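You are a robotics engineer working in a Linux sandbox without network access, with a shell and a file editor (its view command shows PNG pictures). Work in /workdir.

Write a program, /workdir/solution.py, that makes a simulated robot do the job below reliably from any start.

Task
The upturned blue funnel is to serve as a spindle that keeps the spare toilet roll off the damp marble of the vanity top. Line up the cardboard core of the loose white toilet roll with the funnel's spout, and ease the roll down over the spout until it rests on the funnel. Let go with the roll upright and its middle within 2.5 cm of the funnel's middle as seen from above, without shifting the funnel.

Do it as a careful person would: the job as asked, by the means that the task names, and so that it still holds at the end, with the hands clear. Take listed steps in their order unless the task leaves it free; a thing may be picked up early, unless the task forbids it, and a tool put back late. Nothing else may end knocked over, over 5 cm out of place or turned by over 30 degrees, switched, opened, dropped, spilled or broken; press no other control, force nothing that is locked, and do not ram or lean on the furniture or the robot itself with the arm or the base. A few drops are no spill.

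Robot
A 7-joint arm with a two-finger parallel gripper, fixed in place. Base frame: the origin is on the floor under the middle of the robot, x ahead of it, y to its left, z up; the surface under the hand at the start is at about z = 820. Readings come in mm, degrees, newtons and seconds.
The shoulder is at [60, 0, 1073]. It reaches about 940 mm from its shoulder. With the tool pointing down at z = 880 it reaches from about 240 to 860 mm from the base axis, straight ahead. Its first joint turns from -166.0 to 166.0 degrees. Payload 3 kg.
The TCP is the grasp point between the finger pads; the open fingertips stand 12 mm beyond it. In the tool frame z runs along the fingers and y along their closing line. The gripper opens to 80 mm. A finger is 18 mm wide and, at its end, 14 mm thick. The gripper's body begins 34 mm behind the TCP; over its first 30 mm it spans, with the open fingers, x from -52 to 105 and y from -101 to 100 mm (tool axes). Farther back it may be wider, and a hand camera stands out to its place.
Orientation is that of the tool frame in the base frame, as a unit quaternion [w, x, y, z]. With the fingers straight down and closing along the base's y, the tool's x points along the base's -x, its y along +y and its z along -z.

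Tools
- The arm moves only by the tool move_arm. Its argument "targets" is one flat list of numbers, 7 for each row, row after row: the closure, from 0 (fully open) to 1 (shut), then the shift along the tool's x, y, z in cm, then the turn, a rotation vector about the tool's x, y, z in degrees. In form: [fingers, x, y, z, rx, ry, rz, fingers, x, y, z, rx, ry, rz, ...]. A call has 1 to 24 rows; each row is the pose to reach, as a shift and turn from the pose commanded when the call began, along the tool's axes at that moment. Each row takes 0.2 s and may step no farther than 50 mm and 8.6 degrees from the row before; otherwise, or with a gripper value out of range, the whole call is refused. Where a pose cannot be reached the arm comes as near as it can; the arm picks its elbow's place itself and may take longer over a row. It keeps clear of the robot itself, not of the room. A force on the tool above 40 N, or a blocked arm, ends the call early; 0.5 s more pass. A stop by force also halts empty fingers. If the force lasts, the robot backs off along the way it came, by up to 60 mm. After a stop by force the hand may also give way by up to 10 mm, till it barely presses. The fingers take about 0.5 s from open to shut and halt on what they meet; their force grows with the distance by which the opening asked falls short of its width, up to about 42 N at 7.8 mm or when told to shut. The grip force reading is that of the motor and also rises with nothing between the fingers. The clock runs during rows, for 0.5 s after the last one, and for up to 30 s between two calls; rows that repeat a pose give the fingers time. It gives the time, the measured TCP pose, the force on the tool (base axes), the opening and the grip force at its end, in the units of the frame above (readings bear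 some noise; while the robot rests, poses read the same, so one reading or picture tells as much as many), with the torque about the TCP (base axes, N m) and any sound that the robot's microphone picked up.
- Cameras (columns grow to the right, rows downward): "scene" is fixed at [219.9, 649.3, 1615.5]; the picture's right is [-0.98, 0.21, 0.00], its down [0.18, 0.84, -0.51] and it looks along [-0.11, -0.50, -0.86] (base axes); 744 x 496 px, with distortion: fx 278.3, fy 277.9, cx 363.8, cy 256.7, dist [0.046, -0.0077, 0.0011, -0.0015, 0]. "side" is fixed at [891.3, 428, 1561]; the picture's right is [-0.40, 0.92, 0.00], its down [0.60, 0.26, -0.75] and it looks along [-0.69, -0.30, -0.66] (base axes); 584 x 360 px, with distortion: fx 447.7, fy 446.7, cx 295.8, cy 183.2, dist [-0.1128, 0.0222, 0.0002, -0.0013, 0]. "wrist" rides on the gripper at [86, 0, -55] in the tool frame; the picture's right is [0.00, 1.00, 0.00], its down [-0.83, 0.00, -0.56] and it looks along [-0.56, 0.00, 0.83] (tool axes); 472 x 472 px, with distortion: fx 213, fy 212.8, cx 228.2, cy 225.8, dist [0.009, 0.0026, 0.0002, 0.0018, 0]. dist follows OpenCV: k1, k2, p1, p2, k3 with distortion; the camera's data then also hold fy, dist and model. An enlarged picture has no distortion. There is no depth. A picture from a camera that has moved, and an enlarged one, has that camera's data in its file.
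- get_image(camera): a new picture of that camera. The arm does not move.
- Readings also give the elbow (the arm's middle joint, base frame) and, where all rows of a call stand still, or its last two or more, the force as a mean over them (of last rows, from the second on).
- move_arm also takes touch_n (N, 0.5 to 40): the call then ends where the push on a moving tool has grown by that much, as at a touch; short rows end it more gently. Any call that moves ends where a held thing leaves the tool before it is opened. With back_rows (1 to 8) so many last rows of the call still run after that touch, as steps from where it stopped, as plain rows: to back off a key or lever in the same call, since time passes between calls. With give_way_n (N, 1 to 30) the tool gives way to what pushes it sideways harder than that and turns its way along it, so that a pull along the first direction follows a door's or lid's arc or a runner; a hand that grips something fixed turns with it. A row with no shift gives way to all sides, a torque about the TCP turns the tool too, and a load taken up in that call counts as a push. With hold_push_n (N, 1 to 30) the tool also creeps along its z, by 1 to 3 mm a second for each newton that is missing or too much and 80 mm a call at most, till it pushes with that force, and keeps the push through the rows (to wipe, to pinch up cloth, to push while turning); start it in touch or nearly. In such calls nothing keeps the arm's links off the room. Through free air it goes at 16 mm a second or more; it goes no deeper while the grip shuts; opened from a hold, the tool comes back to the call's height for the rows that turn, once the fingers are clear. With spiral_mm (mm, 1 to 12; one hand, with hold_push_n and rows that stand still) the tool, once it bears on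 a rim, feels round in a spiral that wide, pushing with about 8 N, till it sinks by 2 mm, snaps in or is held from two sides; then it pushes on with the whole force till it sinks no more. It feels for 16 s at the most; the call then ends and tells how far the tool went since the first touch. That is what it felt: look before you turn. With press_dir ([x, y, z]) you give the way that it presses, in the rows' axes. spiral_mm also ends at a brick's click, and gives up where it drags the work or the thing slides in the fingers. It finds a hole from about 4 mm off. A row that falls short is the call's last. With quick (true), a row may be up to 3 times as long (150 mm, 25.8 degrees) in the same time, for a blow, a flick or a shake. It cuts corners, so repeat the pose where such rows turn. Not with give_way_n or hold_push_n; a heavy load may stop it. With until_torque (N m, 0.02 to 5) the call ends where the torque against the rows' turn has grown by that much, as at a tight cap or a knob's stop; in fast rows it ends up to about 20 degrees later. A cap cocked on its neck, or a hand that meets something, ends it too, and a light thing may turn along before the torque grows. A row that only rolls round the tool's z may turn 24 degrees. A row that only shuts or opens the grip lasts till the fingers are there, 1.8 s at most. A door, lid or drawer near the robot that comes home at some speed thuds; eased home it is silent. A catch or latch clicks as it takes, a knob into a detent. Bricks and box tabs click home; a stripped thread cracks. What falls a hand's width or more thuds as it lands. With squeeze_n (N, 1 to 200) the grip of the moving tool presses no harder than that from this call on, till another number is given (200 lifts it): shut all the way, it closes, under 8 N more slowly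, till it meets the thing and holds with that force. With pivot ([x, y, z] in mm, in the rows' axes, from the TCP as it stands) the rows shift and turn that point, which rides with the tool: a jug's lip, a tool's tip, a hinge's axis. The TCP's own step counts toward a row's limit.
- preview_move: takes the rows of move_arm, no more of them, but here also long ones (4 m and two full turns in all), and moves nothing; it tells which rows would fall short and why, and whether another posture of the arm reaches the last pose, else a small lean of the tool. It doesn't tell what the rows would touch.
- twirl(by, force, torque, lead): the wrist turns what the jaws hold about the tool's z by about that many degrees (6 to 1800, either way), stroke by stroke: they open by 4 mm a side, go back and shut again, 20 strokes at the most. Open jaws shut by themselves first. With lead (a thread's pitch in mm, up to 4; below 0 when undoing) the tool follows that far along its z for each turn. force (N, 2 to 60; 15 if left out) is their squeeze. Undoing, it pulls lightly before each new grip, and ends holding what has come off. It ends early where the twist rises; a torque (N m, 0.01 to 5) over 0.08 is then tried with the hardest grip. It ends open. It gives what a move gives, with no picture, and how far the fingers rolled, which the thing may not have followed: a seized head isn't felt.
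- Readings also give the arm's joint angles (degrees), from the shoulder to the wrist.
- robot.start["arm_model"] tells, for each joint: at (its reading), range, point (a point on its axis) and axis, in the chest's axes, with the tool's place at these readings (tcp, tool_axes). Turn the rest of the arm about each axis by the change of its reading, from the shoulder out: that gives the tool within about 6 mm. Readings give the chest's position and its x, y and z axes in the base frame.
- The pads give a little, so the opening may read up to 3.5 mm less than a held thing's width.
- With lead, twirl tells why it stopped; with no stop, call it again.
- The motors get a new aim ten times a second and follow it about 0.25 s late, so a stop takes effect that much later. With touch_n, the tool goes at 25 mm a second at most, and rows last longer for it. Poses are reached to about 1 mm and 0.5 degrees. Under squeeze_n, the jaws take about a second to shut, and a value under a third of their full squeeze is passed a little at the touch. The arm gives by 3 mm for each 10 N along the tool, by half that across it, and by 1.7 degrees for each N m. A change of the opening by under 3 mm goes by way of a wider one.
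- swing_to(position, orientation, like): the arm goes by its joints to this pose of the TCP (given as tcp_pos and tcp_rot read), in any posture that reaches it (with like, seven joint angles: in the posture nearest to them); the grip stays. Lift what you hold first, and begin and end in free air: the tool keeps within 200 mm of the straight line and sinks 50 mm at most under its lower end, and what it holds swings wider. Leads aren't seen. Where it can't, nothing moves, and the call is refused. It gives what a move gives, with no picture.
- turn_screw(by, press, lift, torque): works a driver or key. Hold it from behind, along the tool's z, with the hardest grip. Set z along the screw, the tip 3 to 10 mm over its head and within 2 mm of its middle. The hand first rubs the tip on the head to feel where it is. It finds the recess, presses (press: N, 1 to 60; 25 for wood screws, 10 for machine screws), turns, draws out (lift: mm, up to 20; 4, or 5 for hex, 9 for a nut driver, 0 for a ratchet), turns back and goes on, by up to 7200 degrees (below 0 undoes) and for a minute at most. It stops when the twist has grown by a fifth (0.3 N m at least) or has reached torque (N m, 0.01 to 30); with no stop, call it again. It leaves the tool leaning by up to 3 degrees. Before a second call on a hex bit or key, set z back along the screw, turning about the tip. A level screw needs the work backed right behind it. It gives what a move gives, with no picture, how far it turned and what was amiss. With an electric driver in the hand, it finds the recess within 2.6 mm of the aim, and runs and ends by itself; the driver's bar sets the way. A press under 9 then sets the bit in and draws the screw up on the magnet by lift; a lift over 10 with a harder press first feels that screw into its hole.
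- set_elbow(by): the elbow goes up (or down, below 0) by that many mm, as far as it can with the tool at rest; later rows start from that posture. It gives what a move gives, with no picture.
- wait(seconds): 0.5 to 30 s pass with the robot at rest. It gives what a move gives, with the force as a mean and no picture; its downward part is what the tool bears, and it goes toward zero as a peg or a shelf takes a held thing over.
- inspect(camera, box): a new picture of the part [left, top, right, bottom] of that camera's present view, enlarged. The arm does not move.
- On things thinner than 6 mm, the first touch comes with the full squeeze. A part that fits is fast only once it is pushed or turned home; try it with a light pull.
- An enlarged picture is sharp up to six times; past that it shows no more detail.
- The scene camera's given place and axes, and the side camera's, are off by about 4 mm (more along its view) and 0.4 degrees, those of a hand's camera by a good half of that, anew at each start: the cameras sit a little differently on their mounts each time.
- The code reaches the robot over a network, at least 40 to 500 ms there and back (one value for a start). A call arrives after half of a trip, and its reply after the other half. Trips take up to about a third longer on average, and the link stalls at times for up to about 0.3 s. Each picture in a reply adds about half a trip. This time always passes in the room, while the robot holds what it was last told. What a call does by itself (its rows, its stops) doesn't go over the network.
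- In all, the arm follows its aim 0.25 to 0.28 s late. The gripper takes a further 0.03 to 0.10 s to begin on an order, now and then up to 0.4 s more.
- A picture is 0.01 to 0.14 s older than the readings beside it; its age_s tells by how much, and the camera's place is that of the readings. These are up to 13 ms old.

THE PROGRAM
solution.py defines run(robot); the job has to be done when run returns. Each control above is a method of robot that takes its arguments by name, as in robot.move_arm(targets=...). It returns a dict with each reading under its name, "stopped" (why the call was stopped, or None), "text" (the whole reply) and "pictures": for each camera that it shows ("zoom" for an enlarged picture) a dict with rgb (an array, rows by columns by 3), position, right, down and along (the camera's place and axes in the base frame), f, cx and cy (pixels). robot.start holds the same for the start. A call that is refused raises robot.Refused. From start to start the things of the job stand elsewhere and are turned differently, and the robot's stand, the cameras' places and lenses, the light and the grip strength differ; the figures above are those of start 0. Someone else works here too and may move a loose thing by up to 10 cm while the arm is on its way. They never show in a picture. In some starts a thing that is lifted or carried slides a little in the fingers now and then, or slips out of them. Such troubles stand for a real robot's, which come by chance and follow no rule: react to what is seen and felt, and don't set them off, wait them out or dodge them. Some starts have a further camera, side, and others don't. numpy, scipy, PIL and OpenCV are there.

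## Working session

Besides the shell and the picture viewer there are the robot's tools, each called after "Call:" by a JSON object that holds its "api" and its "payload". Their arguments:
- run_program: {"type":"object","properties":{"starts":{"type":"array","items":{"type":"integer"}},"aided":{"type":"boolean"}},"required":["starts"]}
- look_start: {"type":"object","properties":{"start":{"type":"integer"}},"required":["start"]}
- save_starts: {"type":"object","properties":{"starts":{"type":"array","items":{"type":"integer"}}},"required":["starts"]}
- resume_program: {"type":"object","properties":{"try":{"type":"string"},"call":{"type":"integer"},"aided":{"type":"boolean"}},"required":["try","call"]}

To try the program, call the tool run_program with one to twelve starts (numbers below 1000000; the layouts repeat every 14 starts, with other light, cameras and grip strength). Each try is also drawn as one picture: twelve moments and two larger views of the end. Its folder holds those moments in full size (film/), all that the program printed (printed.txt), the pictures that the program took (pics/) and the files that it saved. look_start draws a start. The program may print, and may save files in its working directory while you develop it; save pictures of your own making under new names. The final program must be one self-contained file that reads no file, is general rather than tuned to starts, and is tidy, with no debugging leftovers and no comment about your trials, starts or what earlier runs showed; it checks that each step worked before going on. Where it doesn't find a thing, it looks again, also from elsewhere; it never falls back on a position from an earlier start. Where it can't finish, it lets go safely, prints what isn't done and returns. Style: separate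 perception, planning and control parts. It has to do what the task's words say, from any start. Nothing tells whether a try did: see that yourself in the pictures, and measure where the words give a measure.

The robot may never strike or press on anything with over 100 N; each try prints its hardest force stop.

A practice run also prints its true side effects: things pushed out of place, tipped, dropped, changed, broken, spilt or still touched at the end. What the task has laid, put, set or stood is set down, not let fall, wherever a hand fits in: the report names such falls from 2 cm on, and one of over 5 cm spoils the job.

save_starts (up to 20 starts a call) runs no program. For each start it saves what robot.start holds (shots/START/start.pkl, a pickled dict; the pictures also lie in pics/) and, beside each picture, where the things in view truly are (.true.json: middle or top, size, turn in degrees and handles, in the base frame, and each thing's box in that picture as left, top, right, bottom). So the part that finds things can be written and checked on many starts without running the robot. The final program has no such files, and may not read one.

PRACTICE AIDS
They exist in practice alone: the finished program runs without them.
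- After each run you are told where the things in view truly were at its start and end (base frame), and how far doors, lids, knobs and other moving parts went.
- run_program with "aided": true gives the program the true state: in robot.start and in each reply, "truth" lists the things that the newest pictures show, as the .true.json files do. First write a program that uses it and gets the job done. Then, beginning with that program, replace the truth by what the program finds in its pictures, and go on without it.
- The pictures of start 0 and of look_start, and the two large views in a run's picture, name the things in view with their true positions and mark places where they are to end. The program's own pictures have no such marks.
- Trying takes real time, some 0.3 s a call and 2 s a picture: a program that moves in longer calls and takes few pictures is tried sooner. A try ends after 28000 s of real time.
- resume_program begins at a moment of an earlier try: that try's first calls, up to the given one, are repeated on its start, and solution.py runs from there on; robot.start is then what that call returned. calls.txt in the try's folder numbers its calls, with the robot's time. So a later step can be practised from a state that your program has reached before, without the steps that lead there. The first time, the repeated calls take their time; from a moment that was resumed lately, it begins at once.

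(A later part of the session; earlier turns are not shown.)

```bash
cd /workdir && cat dev/build.sh && wc -l src/*.py && cat src/a_head.py src/b_perception.py
```

```text
#!/bin/sh
# build.sh [dev]
cd /workdir
cat src/a_head.py src/b_perception.py src/c_planning.py src/d_control.py > solution.py
[ "$1" = dev ] && cat dev/wrap.py >> solution.py
python3 -m py_compile solution.py && wc -l solution.py
rm -rf __pycache__
  110 src/a_head.py
  362 src/b_perception.py
  100 src/c_planning.py
  352 src/d_control.py
  924 total
"""Set the loose toilet roll down over the spout of the upturned funnel.

The roll is wider than the gripper opens, so its wall is pinched from above, with one finger in
the core. The hand camera follows the roll in the fingers and lines its core up with the funnel;
the last millimetres are done by touch. Lengths are in mm and places in the base frame.
"""
from dataclasses import dataclass

import cv2
import numpy as np
from scipy.optimize import least_squares
from scipy.spatial.transform import Rotation

UP = np.array([0.0, 0.0, 1.0])
TABLE_Z = 820.0

ROLL_HEIGHT = 98.0
ROLL_RADIUS = 56.0
CORE_RADIUS = 21.0                                  # where the paper meets the cardboard
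BORE_RADIUS = 20.0
WALL = ROLL_RADIUS - BORE_RADIUS
WALL_MIDDLE = (ROLL_RADIUS + BORE_RADIUS) / 2
STANDING_TOP_Z = TABLE_Z + ROLL_HEIGHT

FUNNEL_HEIGHTS = (0.0, 5.0, 71.5, 125.0)            # foot, top of the rim, neck, tip of the spout
FUNNEL_RADII = (57.3, 57.3, 7.9, 5.7)
FUNNEL_TAB = 22.0
SPOUT_Z = TABLE_Z + FUNNEL_HEIGHTS[-1]
SEAT_Z = TABLE_Z + np.interp(BORE_RADIUS, FUNNEL_RADII[2:0:-1], FUNNEL_HEIGHTS[2:0:-1])

FINGERTIP = 12.0                                    # from the TCP to the ends of the fingers
FULL_OPENING = 80.0


def unit(vector):
    return vector / np.linalg.norm(vector, axis=-1, keepdims=True)


def distance(a, b):
    """Distance of two places as seen from above."""
    return float(np.hypot(a[0] - b[0], a[1] - b[1]))


def turn_between(a, b):
    """The least rotation that takes the unit vector a to b."""
    return Rotation.align_vectors([b], [a])[0]


@dataclass
class Pose:
    """Place and orientation of the tool."""
    place: np.ndarray
    turn: Rotation

    def to_base(self, points):
        return self.place + self.turn.apply(points)

    def to_tool(self, points):
        return self.turn.inv().apply(points - self.place)

    def shifted(self, shift):
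        return Pose(self.place + shift, self.turn)

    def at_height(self, z):
        return self.shifted(UP * (z - self.place[2]))


@dataclass
class Roll:
    """The roll by the middle of its upper end and its axis, which points out of that end.

    A pinch flattens the whole roll along the closing line `across`, to `squash` of its width.
    """
    top: np.ndarray
    axis: np.ndarray
    across: np.ndarray = None
    squash: float = 1.0

    @property
    def bottom(self):
        return self.top - ROLL_HEIGHT * self.axis

    @property
    def middle(self):
        return self.top - ROLL_HEIGHT / 2 * self.axis

    @property
    def tilt(self):
        return float(np.degrees(np.arccos(np.clip(self.axis[2], -1, 1))))

    def frame(self):
        """Rows: two spokes, the second of them along the flattening, and the axis."""
        across = self.across if self.across is not None else np.eye(3)[np.argmin(abs(self.axis))]
        first = unit(np.cross(across, self.axis))
        return np.array([first, np.cross(self.axis, first), self.axis])

    def points(self, local):
        """Places of points that are given on the unflattened roll, from the middle of its top."""
        return self.top + (local * [1.0, self.squash, 1.0]) @ self.frame()

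    def local(self, point):
        return self.frame() @ (point - self.top) / [1.0, self.squash, 1.0]

    def carried(self, before, after):
        """Where the roll is once the tool that holds it has gone from one pose to another."""
        turn = after.turn * before.turn.inv()
        return Roll(after.to_base(before.to_tool(self.top)), turn.apply(self.axis),
                    after.turn.apply([0, 1, 0]), self.squash)


# ---------------------------------------------------------------------------------- perception

class View:
    """A white-balanced picture with its camera, and a mask of what the hand hides in it."""

    def __init__(self, picture):
        rgb = np.asarray(picture["rgb"], np.float32)
        grey = rgb.mean(axis=2)
        low, high = np.percentile(grey, [60, 95])
        self.rgb = rgb / np.maximum(np.median(rgb[(grey >= low) & (grey <= high)], axis=0), 1.0)
        self.rgb = self.rgb.astype(np.float32)
        self.grey = self.rgb.mean(axis=2)
        self.size = np.array(grey.shape[::-1])
        self.origin = np.asarray(picture["position"], float)
        self.axes = np.array([picture["right"], picture["down"], picture["along"]], float)
        self.focal = np.array([picture["f"], picture.get("fy", picture["f"])], float)
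        self.centre = np.array([picture["cx"], picture["cy"]], float)
        self.dist = np.asarray(picture.get("dist", np.zeros(5)), float)
        self.hidden = np.zeros(grey.shape, np.uint8)

    def depth(self, points):
        return (points - self.origin) @ self.axes[2]

    def pixel_size(self, points):
        """Width of a pixel, in mm, at these points."""
        return np.maximum(self.depth(points), 1.0) / self.focal[0]

    def project(self, points):
        seen = (points - self.origin) @ self.axes.T
        x, y = np.clip(seen[..., :2] / np.maximum(seen[..., 2:], 1.0), -2.2, 2.2).T
        k1, k2, p1, p2, k3 = self.dist
        r2 = x * x + y * y
        radial = 1 + r2 * (k1 + r2 * (k2 + r2 * k3))
        bent = [x * radial + 2 * p1 * x * y + p2 * (r2 + 2 * x * x),
                y * radial + 2 * p2 * x * y + p1 * (r2 + 2 * y * y)]
        return np.stack(bent, axis=-1) * self.focal + self.centre

    def rays(self, pixels):
        bent = ((pixels - self.centre) / self.focal).reshape(-1, 1, 2)
        flat = cv2.undistortPoints(bent, np.eye(3), self.dist)[:, 0]
        return np.c_[flat, np.ones(len(flat))] @ self.axes

    def on_level(self, pixels, z):
        """Where the pixels' rays meet the height z; rays that do not fall end far away."""
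        rays = self.rays(pixels)
        return self.origin + rays * ((z - self.origin[2]) / np.minimum(rays[:, 2:], -1e-3))

    def shows(self, pixels, border=2):
        inside = np.all((pixels >= border) & (pixels <= self.size - 1 - border), axis=1)
        column, row = np.clip(np.rint(pixels), 0, self.size - 1).astype(int).T
        return inside & (self.hidden[row, column] == 0)

    def sample(self, image, pixels):
        pixels = pixels.astype(np.float32)
        return cv2.remap(image, pixels[..., 0], pixels[..., 1], cv2.INTER_LINEAR,
                         borderMode=cv2.BORDER_REPLICATE)

    def hide(self, corners):
        """Marks what lies behind the convex body with these corners."""
        cv2.fillConvexPoly(self.hidden, cv2.convexHull(np.rint(self.project(corners)).astype(np.int32)), 1)

    def hide_hand(self, pose, opening):
        """Marks the fingers and the gripper's body in a picture of the hand camera."""
        def box(xs, ys, zs):
            return [(x, y, z) for x in xs for y in ys for z in zs]

        for side in (-1, 1):
            tip = box((-11, 11), side * (opening / 2 + np.array([-1.5, 16])), (-9, 13.5))
            root = box((-12, 12), side * (opening / 2 + np.array([2, 29])), (-45, -34))
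            self.hide(pose.to_base(tip + root))
        self.hide(pose.to_base(box((-30, 30), (-60, 60), (-60, -33))))

    def hide_roll(self, roll, margin=2.5):
        ends = [circle(ROLL_RADIUS + margin, z, 48) for z in (margin, -ROLL_HEIGHT - margin)]
        self.hide(roll.points(np.vstack(ends)))


def circle(radius, z, count):
    angles = np.linspace(0, 2 * np.pi, count, endpoint=False)
    return np.c_[radius * np.cos(angles), radius * np.sin(angles), np.full(count, z)]


def on_vanity(place):
    """Whether a place lies in the part of the room in front of the robot where the job is."""
    return place[0] > 150 and np.hypot(place[0], place[1]) < 1150


def outlines(mask, least_area):
    found = cv2.findContours(mask.astype(np.uint8), cv2.RETR_LIST, cv2.CHAIN_APPROX_NONE)[0]
    return [c[:, 0] for c in found if -cv2.contourArea(c, oriented=True) >= least_area]


def thinned(points, most):
    return points[np.linspace(0, len(points) - 1, min(most, len(points))).astype(int)]


def core_outlines(view):
    """Outlines of dark brown ovals with pale paper all round them: open ends of a roll's core."""
    smooth = cv2.GaussianBlur(view.rgb, (0, 0), 0.7)
    grey = smooth.mean(axis=2)
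    found = []
    for level in (0.5, 0.38, 0.28, 0.2, 0.14):
        for outline in outlines(grey < level, 25):
            (column, row), sides, _ = cv2.fitEllipse(outline.astype(np.float32))
            middle, oval = np.array([column, row]), np.pi / 4 * sides[0] * sides[1]
            if not 0.88 * oval < cv2.contourArea(outline) < 1.08 * oval or min(sides) < 0.25 * max(sides):
                continue
            spokes = thinned(outline, 40) - middle
            inner = view.sample(smooth, (middle + 0.75 * spokes)[None])[0].mean(axis=0)
            outer = view.sample(smooth, (middle + 1.6 * spokes)[None])[0]
            paper = np.median(outer, axis=0)
            brownness = (inner[0] + 0.01) / (inner[2] + 0.01) * (paper[2] + 0.01) / (paper[0] + 0.01)
            if (brownness > 1.3 and np.percentile(outer.mean(axis=1), 15) > max(2 * inner.mean(), 0.25)
                    and view.shows(outline, border=1).mean() > 0.85):
                found.append(outline.astype(float))
    return found


def find_upright_rolls(view, top_z):
    """Rolls in a picture that stand upright with their upper end at the height top_z."""
    rolls = []
    for outline in core_outlines(view):
        points = view.on_level(outline, top_z)
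        a, b, c = np.linalg.lstsq(np.c_[2 * points[:, :2], np.ones(len(points))],
                                  (points[:, :2] ** 2).sum(axis=1), rcond=None)[0]
        top = np.array([a, b, top_z])
        radii = np.linalg.norm(points - top, axis=1)
        pixel = view.pixel_size(top)
        if (on_vanity(top) and abs(radii.mean() + pixel / 2 - CORE_RADIUS) < 1.5 + pixel
                and radii.std() < 0.6 + pixel / 2
                and all(distance(top, other.top) > CORE_RADIUS for other in rolls)):
            rolls.append(Roll(top, UP))
    return rolls


def guess_rolls(view):
    """Rolls at any height and slant that would show the cores' ovals; each oval allows two."""
    rolls = []
    for outline in core_outlines(view):
        x, y, z = unit(view.rays(outline)).T
        a, b, c, d, e, f = np.linalg.svd(np.c_[x * x, y * y, z * z, 2 * x * y, 2 * x * z, 2 * y * z], False)[2][-1]
        cone = np.array([[a, d, e], [d, b, f], [e, f, c]])
        (low, middle, high), vectors = np.linalg.eigh(cone * -np.sign(np.linalg.det(cone)))
        if not low < 0 < middle:
            continue
        ahead = vectors[:, 0] * np.sign(vectors[:, 0] @ view.axes[2]) * np.sqrt((middle - low) / (high - low))
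        for aside in np.outer([1, -1], vectors[:, 2]) * np.sqrt((high - middle) / (high - low)):
            roll = Roll(view.origin + BORE_RADIUS * (low * aside + high * ahead) / np.sqrt(-low * high),
                        -(aside + ahead))
            if (on_vanity(roll.top) and TABLE_Z < roll.top[2] < SPOUT_Z + ROLL_HEIGHT
                    and all(np.linalg.norm(roll.bottom - other.bottom) > 8 for other in rolls)):
                rolls.append(roll)
    return sorted(rolls, key=lambda roll: roll.tilt)


def roll_edges(roll, eye):
    """Points on the edges that the roll shows to an eye, with tangents, in the roll's own axes.

    The third array tells the part: 0 core, 1 upper end, 2 and 3 the sides, 4 lower end.
    """
    x, y, _ = roll.local(eye)
    facing, span = np.arctan2(y, x), np.arccos(min(1.0, ROLL_RADIUS / np.hypot(x, y)))

    def arc(radius, z, angles):
        cos, sin, zero = np.cos(angles), np.sin(angles), np.zeros(len(angles))
        return np.c_[radius * cos, radius * sin, zero + z], np.c_[-sin, cos, zero]

    def side(angle):
        depths = np.linspace(0.08, 0.92, 16 if span > 0.2 else 0)[:, None] * ROLL_HEIGHT
        start = ROLL_RADIUS * np.array([np.cos(angle), np.sin(angle), 0.0])
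        return start - depths * UP, np.tile(UP, (len(depths), 1))

    parts = [arc(CORE_RADIUS, 0, np.arange(48) * np.pi / 24), arc(ROLL_RADIUS, 0, np.arange(72) * np.pi / 36),
             side(facing - span), side(facing + span),
             arc(ROLL_RADIUS, -ROLL_HEIGHT, facing + np.linspace(-span, span, 30 if span > 0.2 else 0))]
    labels = np.concatenate([np.full(len(points), n) for n, (points, _) in enumerate(parts)])
    return np.vstack([p for p, _ in parts]), np.vstack([t for _, t in parts]), labels


def match_edges(view, roll, reach):
    """Looks, up to `reach` mm to either side of the roll's expected edges, for those in the picture.

    Gives the model's points, their parts, the edges' pixels and normals, and how clear each is.
    """
    local, tangents, parts = roll_edges(roll, view.origin)
    pixels = view.project(roll.points(local))
    shown = view.shows(pixels, border=4) & (view.depth(roll.points(local)) > 20)
    if not shown.any():
        return None
    local, tangents, parts, pixels = local[shown], tangents[shown], parts[shown], pixels[shown]
    along = unit(view.project(roll.points(local + 0.1 * tangents)) - pixels + 1e-9)
    normals = np.c_[along[:, 1], -along[:, 0]]
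    inward = view.project(roll.top) - pixels
    normals *= np.where((normals * inward).sum(axis=1, keepdims=True) > 0, -1, 1)

    ranges = np.maximum(reach / view.pixel_size(roll.points(local)), 1.5)[:, None]
    steps = np.arange(-np.ceil(ranges.max()) - 2, np.ceil(ranges.max()) + 2.1, 0.5)
    lines = pixels[:, None] + steps[:, None] * normals[:, None]
    profiles = np.mean([view.sample(view.rgb, lines + shift * along[:, None]) for shift in (-2, -1, 0, 1, 2)],
                       axis=0)
    slopes = profiles[:, 4:] - profiles[:, :-4]
    steps = steps[2:-2]
    strength = np.where(parts[:, None] == 0, np.maximum(slopes[..., 2], 0), np.linalg.norm(slopes, axis=2))
    strength /= np.percentile(profiles.mean(axis=2), 80, axis=1, keepdims=True) + 0.05
    peaks = (strength >= np.roll(strength, 1, axis=1)) & (strength >= np.roll(strength, -1, axis=1))
    merit = np.sqrt(strength) * peaks * np.clip(1 - 0.6 * (steps / ranges) ** 2, 0, 1) * (abs(steps) <= ranges)
    best = np.clip(merit.argmax(axis=1), 1, len(steps) - 2)
    rows = np.arange(len(best))
    before, peak, after = (strength[rows, best + n] for n in (-1, 0, 1))
    offsets = steps[best] + 0.5 * np.clip((after - before) / (2 * (2 * peak - before - after) + 1e-9), -1, 1)
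    clear = np.clip(peak / np.where(parts == 0, 0.3, 0.15), 0, 1) * (merit[rows, best] > 0)
    return local, parts, pixels + offsets[:, None] * normals, normals, clear


def fit_roll(views, guess, slack=(5.0, 5.0, 5.0), tilt_slack=5.0, reaches=(6.0, 3.0, 1.5, 1.0)):
    """Fits the roll's edges to pictures, from a guess that may be off by `slack` and `tilt_slack`.

    Gives the roll and the shares of its core's edge and of its other edges that the pictures bear out.
    """
    spokes = guess.frame()[:2]
    spread = np.array([*slack, *[np.radians(tilt_slack)] * 2, 0.03 if guess.across is not None else 1e-4])

    def roll_of(change):
        return Roll(guess.top + change[:3], unit(guess.axis + change[3:5] @ spokes), spokes[1],
                    guess.squash + change[5])

    def misses(change, matches):
        roll = roll_of(change)
        return np.concatenate([((view.project(roll.points(local)) - edges) * normals).sum(axis=1)
                               * view.pixel_size(roll.points(local))
                               for view, (local, _, edges, normals, _) in matches])

    change = np.zeros(6)
    for reach in reaches:
        matches = [(view, match_edges(view, roll_of(change), reach)) for view in views]
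        matches = [(view, match) for view, match in matches if match is not None]
        if not matches:
            return guess, 0.0, 0.0
        parts, clear = (np.concatenate([match[n] for _, match in matches]) for n in (1, 4))
        for scale in (reach / 2, reach / 4, reach / 4):
            weights = np.sqrt(clear * np.where(parts == 0, 3, 1) / (1 + (misses(change, matches) / scale) ** 2))
            change = least_squares(lambda c: np.r_[misses(c, matches) * weights / scale, c / spread],
                                   change, x_scale=spread, max_nfev=3).x
    pixel = min(view.pixel_size(guess.top) for view in views)
    met = (abs(misses(change, matches)) < 0.6 + pixel / 2) & (clear > np.where(parts == 0, 0.5, 0.2))
    roll = roll_of(change)
    roll.across = guess.across
    return roll, met[parts == 0].sum() / max((parts == 0).sum(), 16), met[parts > 0].sum() / max((parts > 0).sum(), 16)


def confirm_roll(view, guesses):
    """The roll as fitted from the first of the guesses that the picture bears out, or None."""
    for guess in guesses:
        roll, core_share, other_share = fit_roll([view], guess)
        if core_share > 0.6 and other_share > 0.45:
            return roll
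    return None


def slid_guesses(held):
    """Where to look for a held roll: where it was, and where it may have slid to in the fingers."""
    sideways = held.frame()[0]
    return [Roll(held.top - down * held.axis + aside * sideways, held.axis, held.across, held.squash)
            for down in (0, 6, 12, 18) for aside in (0, -5, 5)]


def funnel_misses(view, pixels, places, table_z):
    """How far each pixel's ray passes outside a funnel at each of the places; below 0: inside."""
    heights = np.linspace(0, FUNNEL_HEIGHTS[-1], 51)
    rays = view.rays(pixels)
    passes = view.origin[:2] + (rays[:, None, :2] / np.minimum(rays[:, None, 2:], -1e-3)
                                * (table_z + heights - view.origin[2])[:, None])
    gaps = np.linalg.norm(passes - places[:, None, None], axis=3)
    return (gaps - np.interp(heights, FUNNEL_HEIGHTS, FUNNEL_RADII)).min(axis=2)


def blue_outlines(view):
    """Outlines of the patches that have the funnel's colour, to a fraction of a pixel."""
    red, green, blue = cv2.split(cv2.GaussianBlur(view.rgb, (0, 0), 0.8))
    excess = blue - red
    coloured = (excess > 0.2 * (blue + red) + 0.02) & (green > 0.33 * blue)
    coloured = cv2.morphologyEx(coloured.astype(np.uint8), cv2.MORPH_OPEN, np.ones((3, 3)))
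    count, labels, stats, _ = cv2.connectedComponentsWithStats(coloured)
    found = []
    for label in range(1, count):
        if stats[label, cv2.CC_STAT_AREA] < 80:
            continue
        patch = labels == label
        near = cv2.dilate(patch.astype(np.uint8), np.ones((7, 7)))
        level = cv2.resize(excess * near / np.median(excess[patch]), None, fx=3, fy=3)
        outline = max(outlines(level > 0.42, 1), key=len, default=None)
        if outline is not None:
            found.append((outline - 1.0) / 3)
    return found


def find_funnel(view, table_z=TABLE_Z):
    """Where the axis of the upturned funnel is, from the part of its outline that shows, or None."""
    best, most = None, 0.0
    for outline in blue_outlines(view):
        near = view.on_level(outline.mean(axis=0, keepdims=True), table_z + 25)[0]
        outline = outline[view.shows(outline)]
        pixel = view.pixel_size(near)
        length = len(outline) / 3 * pixel
        if not on_vanity(near) or not 50 < length < 900:
            continue
        steps = np.arange(-70, 71, 5.0)
        places = near[:2] + np.stack(np.meshgrid(steps, steps), axis=-1).reshape(-1, 2)
        misses = funnel_misses(view, thinned(outline, 40), places, table_z)
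        merits = np.exp(-(misses / 4) ** 2) - 0.5 * (misses > 6) - (misses > FUNNEL_TAB + 6)
        place, outline = places[merits.sum(axis=1).argmax()], thinned(outline, 240)
        for scale in (2.0, 0.5 * pixel):
            place = least_squares(lambda p: funnel_misses(view, outline, p[None], table_z)[0], place,
                                  loss="cauchy", f_scale=scale).x
        misses = funnel_misses(view, outline, place[None], table_z)[0]
        share = np.mean(abs(misses) < 0.6 + pixel)
        if share > 0.4 and np.mean(misses > FUNNEL_TAB + 6) < 0.05 and share * length > max(most, 55):
            best, most = np.array([*place, TABLE_Z]), share * length
    return best


def estimate_camera_error(sightings):
    """How far the hand camera's given place is off, in tool axes, or None where sightings disagree.

    A sighting holds the tool's turn, the line of view and the seen top of the one roll that stands
    on the vanity. Its height gives one part of the error and a turn of the hand gives the others.
    """
    along = sightings[0][0].inv().apply(sightings[0][1])
    expected = np.c_[(np.eye(3) - 0.6 * np.outer(along, along)) / 3.0, np.zeros((3, 2))]
    seen = [np.c_[turn.as_matrix(), np.eye(3)[:, :2]] / 0.7 for turn, _, _ in sightings]
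    tops = [(top - UP * STANDING_TOP_Z) / 0.7 for _, _, top in sightings]
    rows, values = np.vstack([expected, *seen]), np.concatenate([np.zeros(3), *tops])
    solution = np.linalg.lstsq(rows, values, rcond=None)[0]
    return solution[:3] if np.linalg.norm(rows @ solution - values) < 4.5 else None


class Eyes:
    """Takes the pictures, and makes up for the error in the hand camera's place."""

    def __init__(self, robot):
        self.robot = robot
        self.fixed_cameras = [name for name in robot.start["pictures"] if name != "wrist"]
        self.camera_error = np.zeros(3)

    def view(self, camera):
        return View(self.robot.get_image(camera=camera)["pictures"][camera])

    def hand_view(self, pose, opening):
        view = self.view("wrist")
        view.origin = view.origin - pose.turn.apply(self.camera_error)
        view.hide_hand(pose, opening)
        return view

    def sighting(self, pose, view, roll):
        return pose.turn, view.axes[2], roll.top + pose.turn.apply(self.camera_error)

    def calibrate(self, sightings):
        """Learns the error from the last sightings; tells whether they were of a roll at rest."""
        error = estimate_camera_error(sightings)
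        if error is not None:
            self.camera_error = error
        return error is not None
```

```bash
cd /workdir && cat src/c_planning.py src/d_control.py
```

```text
# ------------------------------------------------------------------------------------ planning

SHOULDER = np.array([60.0, 0.0, 1073.0])
WRIST_BACK, WRIST_INWARD = 207.0, 88.0              # from the TCP to the wrist joint
WRIST_REACH = 705.0
FINGERS_DOWN = Rotation.from_euler("y", 180, degrees=True)
YAWS = np.arange(-30.0, 141.0, 10.0)                # these keep the gripper's bulk away from the wall
BODY_LOW, BODY_HIGH = np.array([-52.0, -101.0]), np.array([105.0, 100.0])

PINCH_DEPTH = 25.0                                  # keeps the fingertips above the spout's tip
PINCH_OPENING = 60.0
HOVER = 42.0                                        # of the fingertips over the roll: the core shows whole
CARRY_BOTTOM_Z = SPOUT_Z + 25.0
TRAVEL_Z = CARRY_BOTTOM_Z + ROLL_HEIGHT - PINCH_DEPTH + FINGERTIP
SURVEY_Z = 1200.0


def yawed(yaw):
    return Rotation.from_euler("z", yaw, degrees=True) * FINGERS_DOWN


def yaw_of(pose):
    x, y, _ = pose.turn.apply([0, 1, 0])
    return float(np.degrees(np.arctan2(-x, y)))


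def outward(place):
    return unit((place - SHOULDER) * [1, 1, 0])


def spare_reach(pose):
    """How much farther out than this pose the tool could go."""
    fingers = pose.turn.apply(UP)
    inward = unit(fingers * (outward(pose.place) @ fingers) - outward(pose.place))
    wrist = pose.place - WRIST_BACK * fingers + WRIST_INWARD * inward
    return np.sqrt(max(WRIST_REACH ** 2 - (wrist[2] - SHOULDER[2]) ** 2, 0.0)) - distance(wrist, SHOULDER)


def leaned_into_reach(pose, pivot, most=14):
    """The pose, with the fingers pointed outward about the pivot by as many degrees as it takes."""
    for degrees in range(most + 1):
        lean = Rotation.from_rotvec(degrees * np.cross(outward(pose.place), UP), degrees=True)
        leaned = Pose(pivot + lean.apply(pose.place - pivot), lean * pose.turn)
        if spare_reach(leaned) >= 0:
            break
    return leaned


def drawn_into_reach(pose):
    return pose.shifted(outward(pose.place) * min(spare_reach(pose), 0.0))


def pinch_pose(roll, yaw, depth):
    """The tool astride the roll's wall with its fingertips so deep in the core; below 0: over it."""
    turn = yawed(yaw) if roll.tilt < 2 else turn_between(UP, roll.axis) * yawed(yaw)
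    pose = Pose(roll.top + turn.apply([0, WALL_MIDDLE, depth - FINGERTIP]), turn)
    return leaned_into_reach(pose, pose.to_base([0, 0, FINGERTIP - max(depth, 0) / 2]))


def hanging_pose(pose, held, bottom, yaw):
    """The pose in which the roll that is held at `pose` hangs upright with its lower end at `bottom`."""
    turn = yawed(yaw)
    axis = (turn * pose.turn.inv()).apply(held.axis)
    if axis[2] < np.cos(np.radians(2)):
        turn = turn_between(axis, UP) * turn
    return leaned_into_reach(Pose(bottom - turn.apply(pose.to_tool(held.bottom)), turn), bottom)


def choose_yaw(place, present, spout=None, failed=()):
    """The yaw for holding a roll at this place: in reach, clear of a spout, and with little turning."""
    def cost(yaw):
        pose = Pose(place + yawed(yaw).apply([0, WALL_MIDDLE, 0]), yawed(yaw)).at_height(TRAVEL_Z)
        total = abs(yaw - present) / 100 + max(0.0, 20 - spare_reach(pose)) / 10
        if spout is not None:
            spot = pose.to_tool(spout)[:2]
            total += max(0.0, 45 - np.linalg.norm(spot - np.clip(spot, BODY_LOW, BODY_HIGH))) / 10
        return total + sum(abs(yaw - other) < 40 for other in failed)

    return min(YAWS, key=cost)


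def other_yaw(yaw):
    """A yaw for a second look at the same thing."""
    return yaw + 60 if yaw + 60 <= YAWS[-1] else yaw - 60


def viewpoints(pose, near, holding):
    """Poses to look from, first round the place where a thing was last seen and then all over."""
    z = max(pose.place[2], TRAVEL_Z) if holding else SURVEY_Z
    if near is not None:
        for offset in ((-110, 0, 0), (-40, -130, 0), (-40, 200, 0)) if holding else ((0, 0, 0), (120, 0, 0)):
            yield Pose(near + pose.turn.apply(offset), pose.turn).at_height(z)
    for bearing in np.radians([40, 10, -20, 65]):
        yield Pose(SHOULDER + 480 * np.array([np.cos(bearing), np.sin(bearing), 0]), yawed(0)).at_height(z)


def rests_on_funnel(roll, funnel, most_tilt):
    return roll.tilt < most_tilt and distance(roll.middle, funnel) < 12 and abs(roll.bottom[2] - SEAT_Z) < 8


# ------------------------------------------------------------------------------------- control

CARRY_SQUEEZE = 25.0                                # N
SEAT_SQUEEZE = 4.0                                  # N: lets the core come back to its round shape
MOST_SLANT = 35.0                                   # degrees, of a roll that can be taken from above
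ATTEMPTS = 12


class Setback(Exception):
    """A step did not work, and the job has to be taken up again from a fresh look."""


class Unfinished(Exception):
    """The job cannot be finished."""


class Arm:
    """Moves the tool along straight lines and keeps the newest readings."""

    def __init__(self, robot):
        self.robot = robot
        self.reading = robot.start
        self.closure = float(np.clip(1 - self.opening / FULL_OPENING, 0, 1))

    @property
    def pose(self):
        w, x, y, z = self.reading["tcp_rot"]
        return Pose(np.array(self.reading["tcp_pos"], float), Rotation.from_quat([x, y, z, w]))

    @property
    def opening(self):
        return self.reading["width"]

    @property
    def holding(self):
        return self.closure == 1 and 0.72 * WALL < self.opening < 1.2 * WALL

    def run_rows(self, rows, **options):
        """Runs rows of shifts in mm and turns in degrees; tells whether they ran to their end."""
        targets = np.c_[np.full(len(rows), self.closure), rows[:, :3] / 10, rows[:, 3:]]
        self.reading = self.robot.move_arm(targets=targets.ravel().tolist(), **options)
        return not self.reading["stopped"]

    def move(self, goal, step=35.0, **options):
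        """Goes toward the pose as far as is in reach, by rows of `step` mm; tells whether nothing stopped it."""
        goal = drawn_into_reach(goal)
        for _ in range(12):
            pose = self.pose
            way = np.r_[pose.to_tool(goal.place), (pose.turn.inv() * goal.turn).as_rotvec(degrees=True)]
            count = int(np.ceil(max(np.linalg.norm(way[:3]) / step, np.linalg.norm(way[3:]) / 6, 1)))
            shares = np.arange(1, min(count, 20) + 1) / count
            if "touch_n" not in options:
                shares = np.r_[0.3 / count, shares[:-1], shares[-1] - 0.3 / count, shares[-1]]
            if not self.run_rows(np.outer(np.r_[shares, shares[-1], shares[-1]], way), **options):
                return False
            if count <= 20:
                return True
        return False

    def open(self, opening):
        self.closure = 1 - opening / FULL_OPENING
        self.run_rows(np.zeros((3, 6)))

    def squeeze(self, force):
        self.closure = 1
        self.run_rows(np.zeros((4, 6)), squeeze_n=force)


class Job:
    """Takes the steps of the job in turn and checks each by sight or by touch."""

    def __init__(self, robot):
        self.arm, self.eyes = Arm(robot), Eyes(robot)
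        self.roll = None                            # the roll as last seen
        self.grip = None                            # while the roll is held: the pose it was last seen from
        self.funnel = None                          # the foot of the funnel's axis as last seen
        self.funnel_before = None                   # the same when the roll first came down over it
        self.picked_from = None
        self.failed_yaws = []
        self.calibrated = False
        self.survey(robot.start["pictures"])

    def do(self):
        """Returns once the roll has been eased onto the funnel and is seen to rest there."""
        if self.funnel is None:
            self.search_funnel()
        seatings = 0
        for _ in range(ATTEMPTS):
            try:
                self.pick_up()
                self.seat()
                self.let_go()
                seatings += 1
                self.check_result(most_tilt=6.0 if seatings == 1 else 10.0)
                return
            except Setback as setback:
                print(f"Setback: {setback}.")
                self.free_hand()
                self.search_roll()
        raise Unfinished("the roll does not rest upright on the funnel")

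    # Looking

    def survey(self, pictures):
        """Takes the places of both things from whichever of the first pictures shows them largest."""
        views = {name: View(picture) for name, picture in pictures.items()}
        views["wrist"].hide_hand(self.arm.pose, self.arm.opening)
        rolls = [(view.pixel_size(roll.top), roll) for view in views.values()
                 for roll in find_upright_rolls(view, STANDING_TOP_Z)]
        funnels = [(view.pixel_size(funnel), funnel) for view in views.values()
                   if (funnel := find_funnel(view)) is not None]
        self.roll, self.funnel = (min(found, key=lambda item: item[0], default=(0, None))[1]
                                  for found in (rolls, funnels))

    @property
    def held(self):
        return self.roll.carried(self.grip, self.arm.pose)

    def look(self):
        """A view of the hand camera. A held roll is measured anew in it, and masked."""
        view = self.eyes.hand_view(self.arm.pose, self.arm.opening)
        if self.grip is not None:
            self.check_grip()
            guess = self.held
            guess.squash = min(self.arm.opening / WALL, 1.0)
            self.roll = confirm_roll(view, slid_guesses(guess)) or guess
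            self.grip = self.arm.pose
            view.hide_roll(self.roll)
        return view

    def measure_roll(self, view):
        """Measures the loose roll in a near view of the hand camera; tells whether it showed."""
        roll = confirm_roll(view, guess_rolls(view) + ([self.roll] if self.roll else []))
        self.roll = roll or self.roll
        return roll is not None

    def spot_roll(self, view):
        """Takes the standing roll's place from any view; tells whether it showed."""
        rolls = find_upright_rolls(view, STANDING_TOP_Z)
        self.roll = rolls[0] if rolls else self.roll
        return bool(rolls)

    def spot_funnel(self, view):
        funnel = find_funnel(view)
        if funnel is not None:
            self.funnel = funnel
        return funnel is not None

    def views_round(self, near):
        """Views of all cameras, each with its name: from here, and then from other places."""
        for pose in [None, *viewpoints(self.arm.pose, near, self.grip is not None)]:
            if pose is not None:
                self.travel(pose)
            yield "wrist", self.look()
            for camera in self.eyes.fixed_cameras:
                yield camera, self.eyes.view(camera)

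    def search_funnel(self):
        if not any(self.spot_funnel(view) for _, view in self.views_round(self.funnel)):
            raise Unfinished("the funnel cannot be found")

    def search_roll(self):
        if not any((camera == "wrist" and self.measure_roll(view)) or self.spot_roll(view)
                   for camera, view in self.views_round(self.roll and self.roll.top)):
            raise Unfinished("the roll cannot be found")

    # Moving

    def check_grip(self):
        if self.grip is not None and not self.arm.holding:
            raise Setback("the roll has slipped out of the fingers")

    def move(self, goal, **options):
        arrived = self.arm.move(goal, **options)
        self.check_grip()
        return arrived

    def travel(self, goal):
        """Goes up over everything that stands on the vanity, and then across to the goal."""
        pose, level = self.arm.pose, min(goal.place[2], TRAVEL_Z + 20)
        for leg in [pose.at_height(level), goal] if pose.place[2] < level - 10 else [goal]:
            if not self.move(leg, step=35.0 if self.grip is None else 22.0):
                raise Setback("the arm was stopped on its way")

    def hanging_over(self, place, bottom_z, yaw=None):
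        pose = self.arm.pose
        return hanging_pose(pose, self.held, np.array([*place[:2], bottom_z]), yaw_of(pose) if yaw is None else yaw)

    # Picking the roll up

    def pick_up(self):
        """Pinches the roll's wall from above and checks that it comes along."""
        yaw = self.hover_over_roll()
        for depth, step in ((-8.0, 12.0), (PINCH_DEPTH, 5.0)):
            before, goal = self.roll, pinch_pose(self.roll, yaw, depth)
            self.move(goal, step=step, touch_n=4.0)
            if not self.measure_roll(self.look()) or distance(self.roll.top, before.top) > 4:
                raise Setback("the roll is no longer under the fingers")
            if np.linalg.norm(self.arm.pose.place - goal.place) > 6:
                self.failed_yaws.append(yaw)
                raise Setback("the fingers did not get down into the core")
        self.arm.squeeze(CARRY_SQUEEZE)
        if not self.arm.holding:
            raise Setback("the fingers did not close on the roll's wall")
        self.picked_from, self.grip = self.roll.bottom, self.arm.pose
        spoke = WALL_MIDDLE * self.arm.opening / WALL
        self.roll = Roll(self.grip.to_base([0, -spoke, FINGERTIP - PINCH_DEPTH]), -self.grip.turn.apply(UP))
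        self.move(self.grip.shifted(15 * UP), step=6.0)
        self.look()
        if FINGERTIP - self.grip.to_tool(self.roll.top)[2] < PINCH_DEPTH / 2:
            raise Setback("the roll hangs by its edge only")

    def hover_over_roll(self):
        """Brings the open fingers over the roll's wall, following the roll if it is moved. Gives the yaw."""
        if self.roll is None:
            self.search_roll()
        self.arm.open(PINCH_OPENING)
        for _ in range(8):
            aimed_at = self.roll.top
            spout = self.funnel if distance(aimed_at, self.funnel) > ROLL_RADIUS else None
            yaw = choose_yaw(aimed_at, 0.0, spout, self.failed_yaws)
            if not self.calibrated:
                first = self.sight_roll(other_yaw(yaw))
                second = first and self.sight_roll(yaw)
                self.calibrated = bool(second) and self.eyes.calibrate([first, second])
            elif self.sight_roll(yaw) and distance(self.roll.top, aimed_at) < 3:
                return yaw
        raise Setback("the hand did not get over the roll")

    def sight_roll(self, yaw):
        """Measures the roll from just over it and gives that sighting; or looks where it has gone."""
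        if self.roll.tilt > MOST_SLANT:
            raise Unfinished("the roll has fallen over")
        hover = pinch_pose(self.roll, yaw, -HOVER)
        if distance(hover.place, self.arm.pose.place) > 100:
            self.travel(hover.at_height(max(TRAVEL_Z, hover.place[2])))
        self.travel(hover)
        view = self.look()
        if self.measure_roll(view):
            return self.eyes.sighting(self.arm.pose, view, self.roll)
        self.travel(hover.shifted(80 * UP))
        self.search_roll()
        return None

    # Seating it

    def seat(self):
        """Carries the roll over the spout and eases it down till it rests on the cone."""
        for _ in range(4):
            self.line_up_over_spout()
            if self.lower_over_spout() and self.touch_down():
                return
            self.arm.squeeze(CARRY_SQUEEZE)
            self.move(self.hanging_over(self.held.bottom, CARRY_BOTTOM_Z), step=5.0)
        raise Unfinished("the roll does not go down over the spout")

    def line_up_over_spout(self):
        """Brings the core over the spout, following the funnel if it is moved."""
        in_sight = False
        for _ in range(8):
            goal = self.hanging_over(self.funnel, CARRY_BOTTOM_Z, choose_yaw(self.funnel, yaw_of(self.arm.pose)))
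            self.travel(goal if in_sight else goal.shifted(goal.turn.apply([-30, 0, 0]) * [1, 1, 0]))
            in_sight = self.spot_funnel(self.look())
            if not in_sight:
                self.search_funnel()
            elif distance(self.held.bottom, self.funnel) < 3.5:
                return
        raise Unfinished("the roll cannot be brought over the funnel")

    def lined_up(self, slack):
        return self.spot_funnel(self.look()) and distance(self.held.bottom, self.funnel) < slack

    def lower_over_spout(self):
        """Lowers the roll by stages to just over its seat; tells whether the funnel stayed under it."""
        for bottom_z in (SPOUT_Z + 6, SPOUT_Z - 20, SEAT_Z + 14):
            if not (self.move(self.hanging_over(self.funnel, bottom_z), step=5.0, touch_n=2.5) and self.lined_up(7.0)):
                return False
        if self.funnel_before is None:
            self.funnel_before = self.funnel
        return True

    def touch_down(self):
        """Centres the core on the cone and lowers it till the funnel bears it; tells whether it does."""
        self.arm.squeeze(SEAT_SQUEEZE)
        for _ in range(6):
            if not self.lined_up(9.0):
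                return False
            if abs(self.held.bottom[2] - SEAT_Z) < 6.5:
                return True
            if distance(self.held.bottom, self.funnel) > 1.0:
                self.move(self.hanging_over(self.funnel, self.held.bottom[2]), step=1.5)
            self.move(self.hanging_over(self.funnel, SEAT_Z - 4), step=1.0, touch_n=1.5)
        return False

    def let_go(self):
        """Slackens the fingers, so that they guide the roll while it rounds out, and then withdraws."""
        pose, squash = self.arm.pose, self.roll.squash
        self.forget_grip()
        self.arm.open(WALL + 2)
        self.arm.move(pose.shifted(pose.turn.apply([0, WALL_MIDDLE * (1 - squash), 0])), step=1.5, touch_n=1.5)
        self.free_hand()

    def check_result(self, most_tilt):
        view = self.look()
        if not self.measure_roll(view):
            raise Setback("the roll is not where it was let go")
        view.hide_roll(self.roll)
        self.spot_funnel(view)
        if not rests_on_funnel(self.roll, self.funnel, most_tilt):
            raise Setback("the roll has not settled upright on the funnel")
        self.arm.move(self.arm.pose.shifted(60 * UP))

    # Getting clear

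    def forget_grip(self):
        held = self.held
        self.roll, self.grip = Roll(held.top, held.axis), None

    def free_hand(self):
        """Opens the fingers and draws them straight back. A roll that hangs in them is set down first."""
        if self.grip is not None:
            if self.arm.holding:
                self.put_back()
            self.forget_grip()
        self.arm.open(PINCH_OPENING)
        pose = self.arm.pose
        if pose.place[2] < TRAVEL_Z - 40:
            self.arm.move(leaned_into_reach(pose.shifted(35 * UP), pose.place + 35 * UP), step=5.0)
        if self.arm.pose.place[2] < TRAVEL_Z - 20:
            self.arm.move(self.arm.pose.at_height(TRAVEL_Z - 10))

    def put_back(self):
        """Sets the held roll down where it was taken from."""
        if distance(self.held.bottom, self.picked_from) > 10:
            self.arm.move(self.hanging_over(self.held.bottom, CARRY_BOTTOM_Z), step=10.0)
            self.arm.move(self.hanging_over(self.picked_from, CARRY_BOTTOM_Z), step=22.0)
        self.arm.move(self.hanging_over(self.picked_from, TABLE_Z - 5), step=4.0, touch_n=2.0)


def run(robot):
    job = Job(robot)
    try:
        job.do()
    except (Unfinished, Setback, robot.Refused) as trouble:
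        job.free_hand()
        print(f"Not done, the roll is not seated on the funnel: {trouble}.")
        return
    print(f"The roll rests on the funnel, {distance(job.roll.middle, job.funnel):.0f} mm from its axis and "
          f"{job.roll.tilt:.0f} degrees from upright; the funnel has moved by "
          f"{distance(job.funnel, job.funnel_before):.0f} mm.")
```

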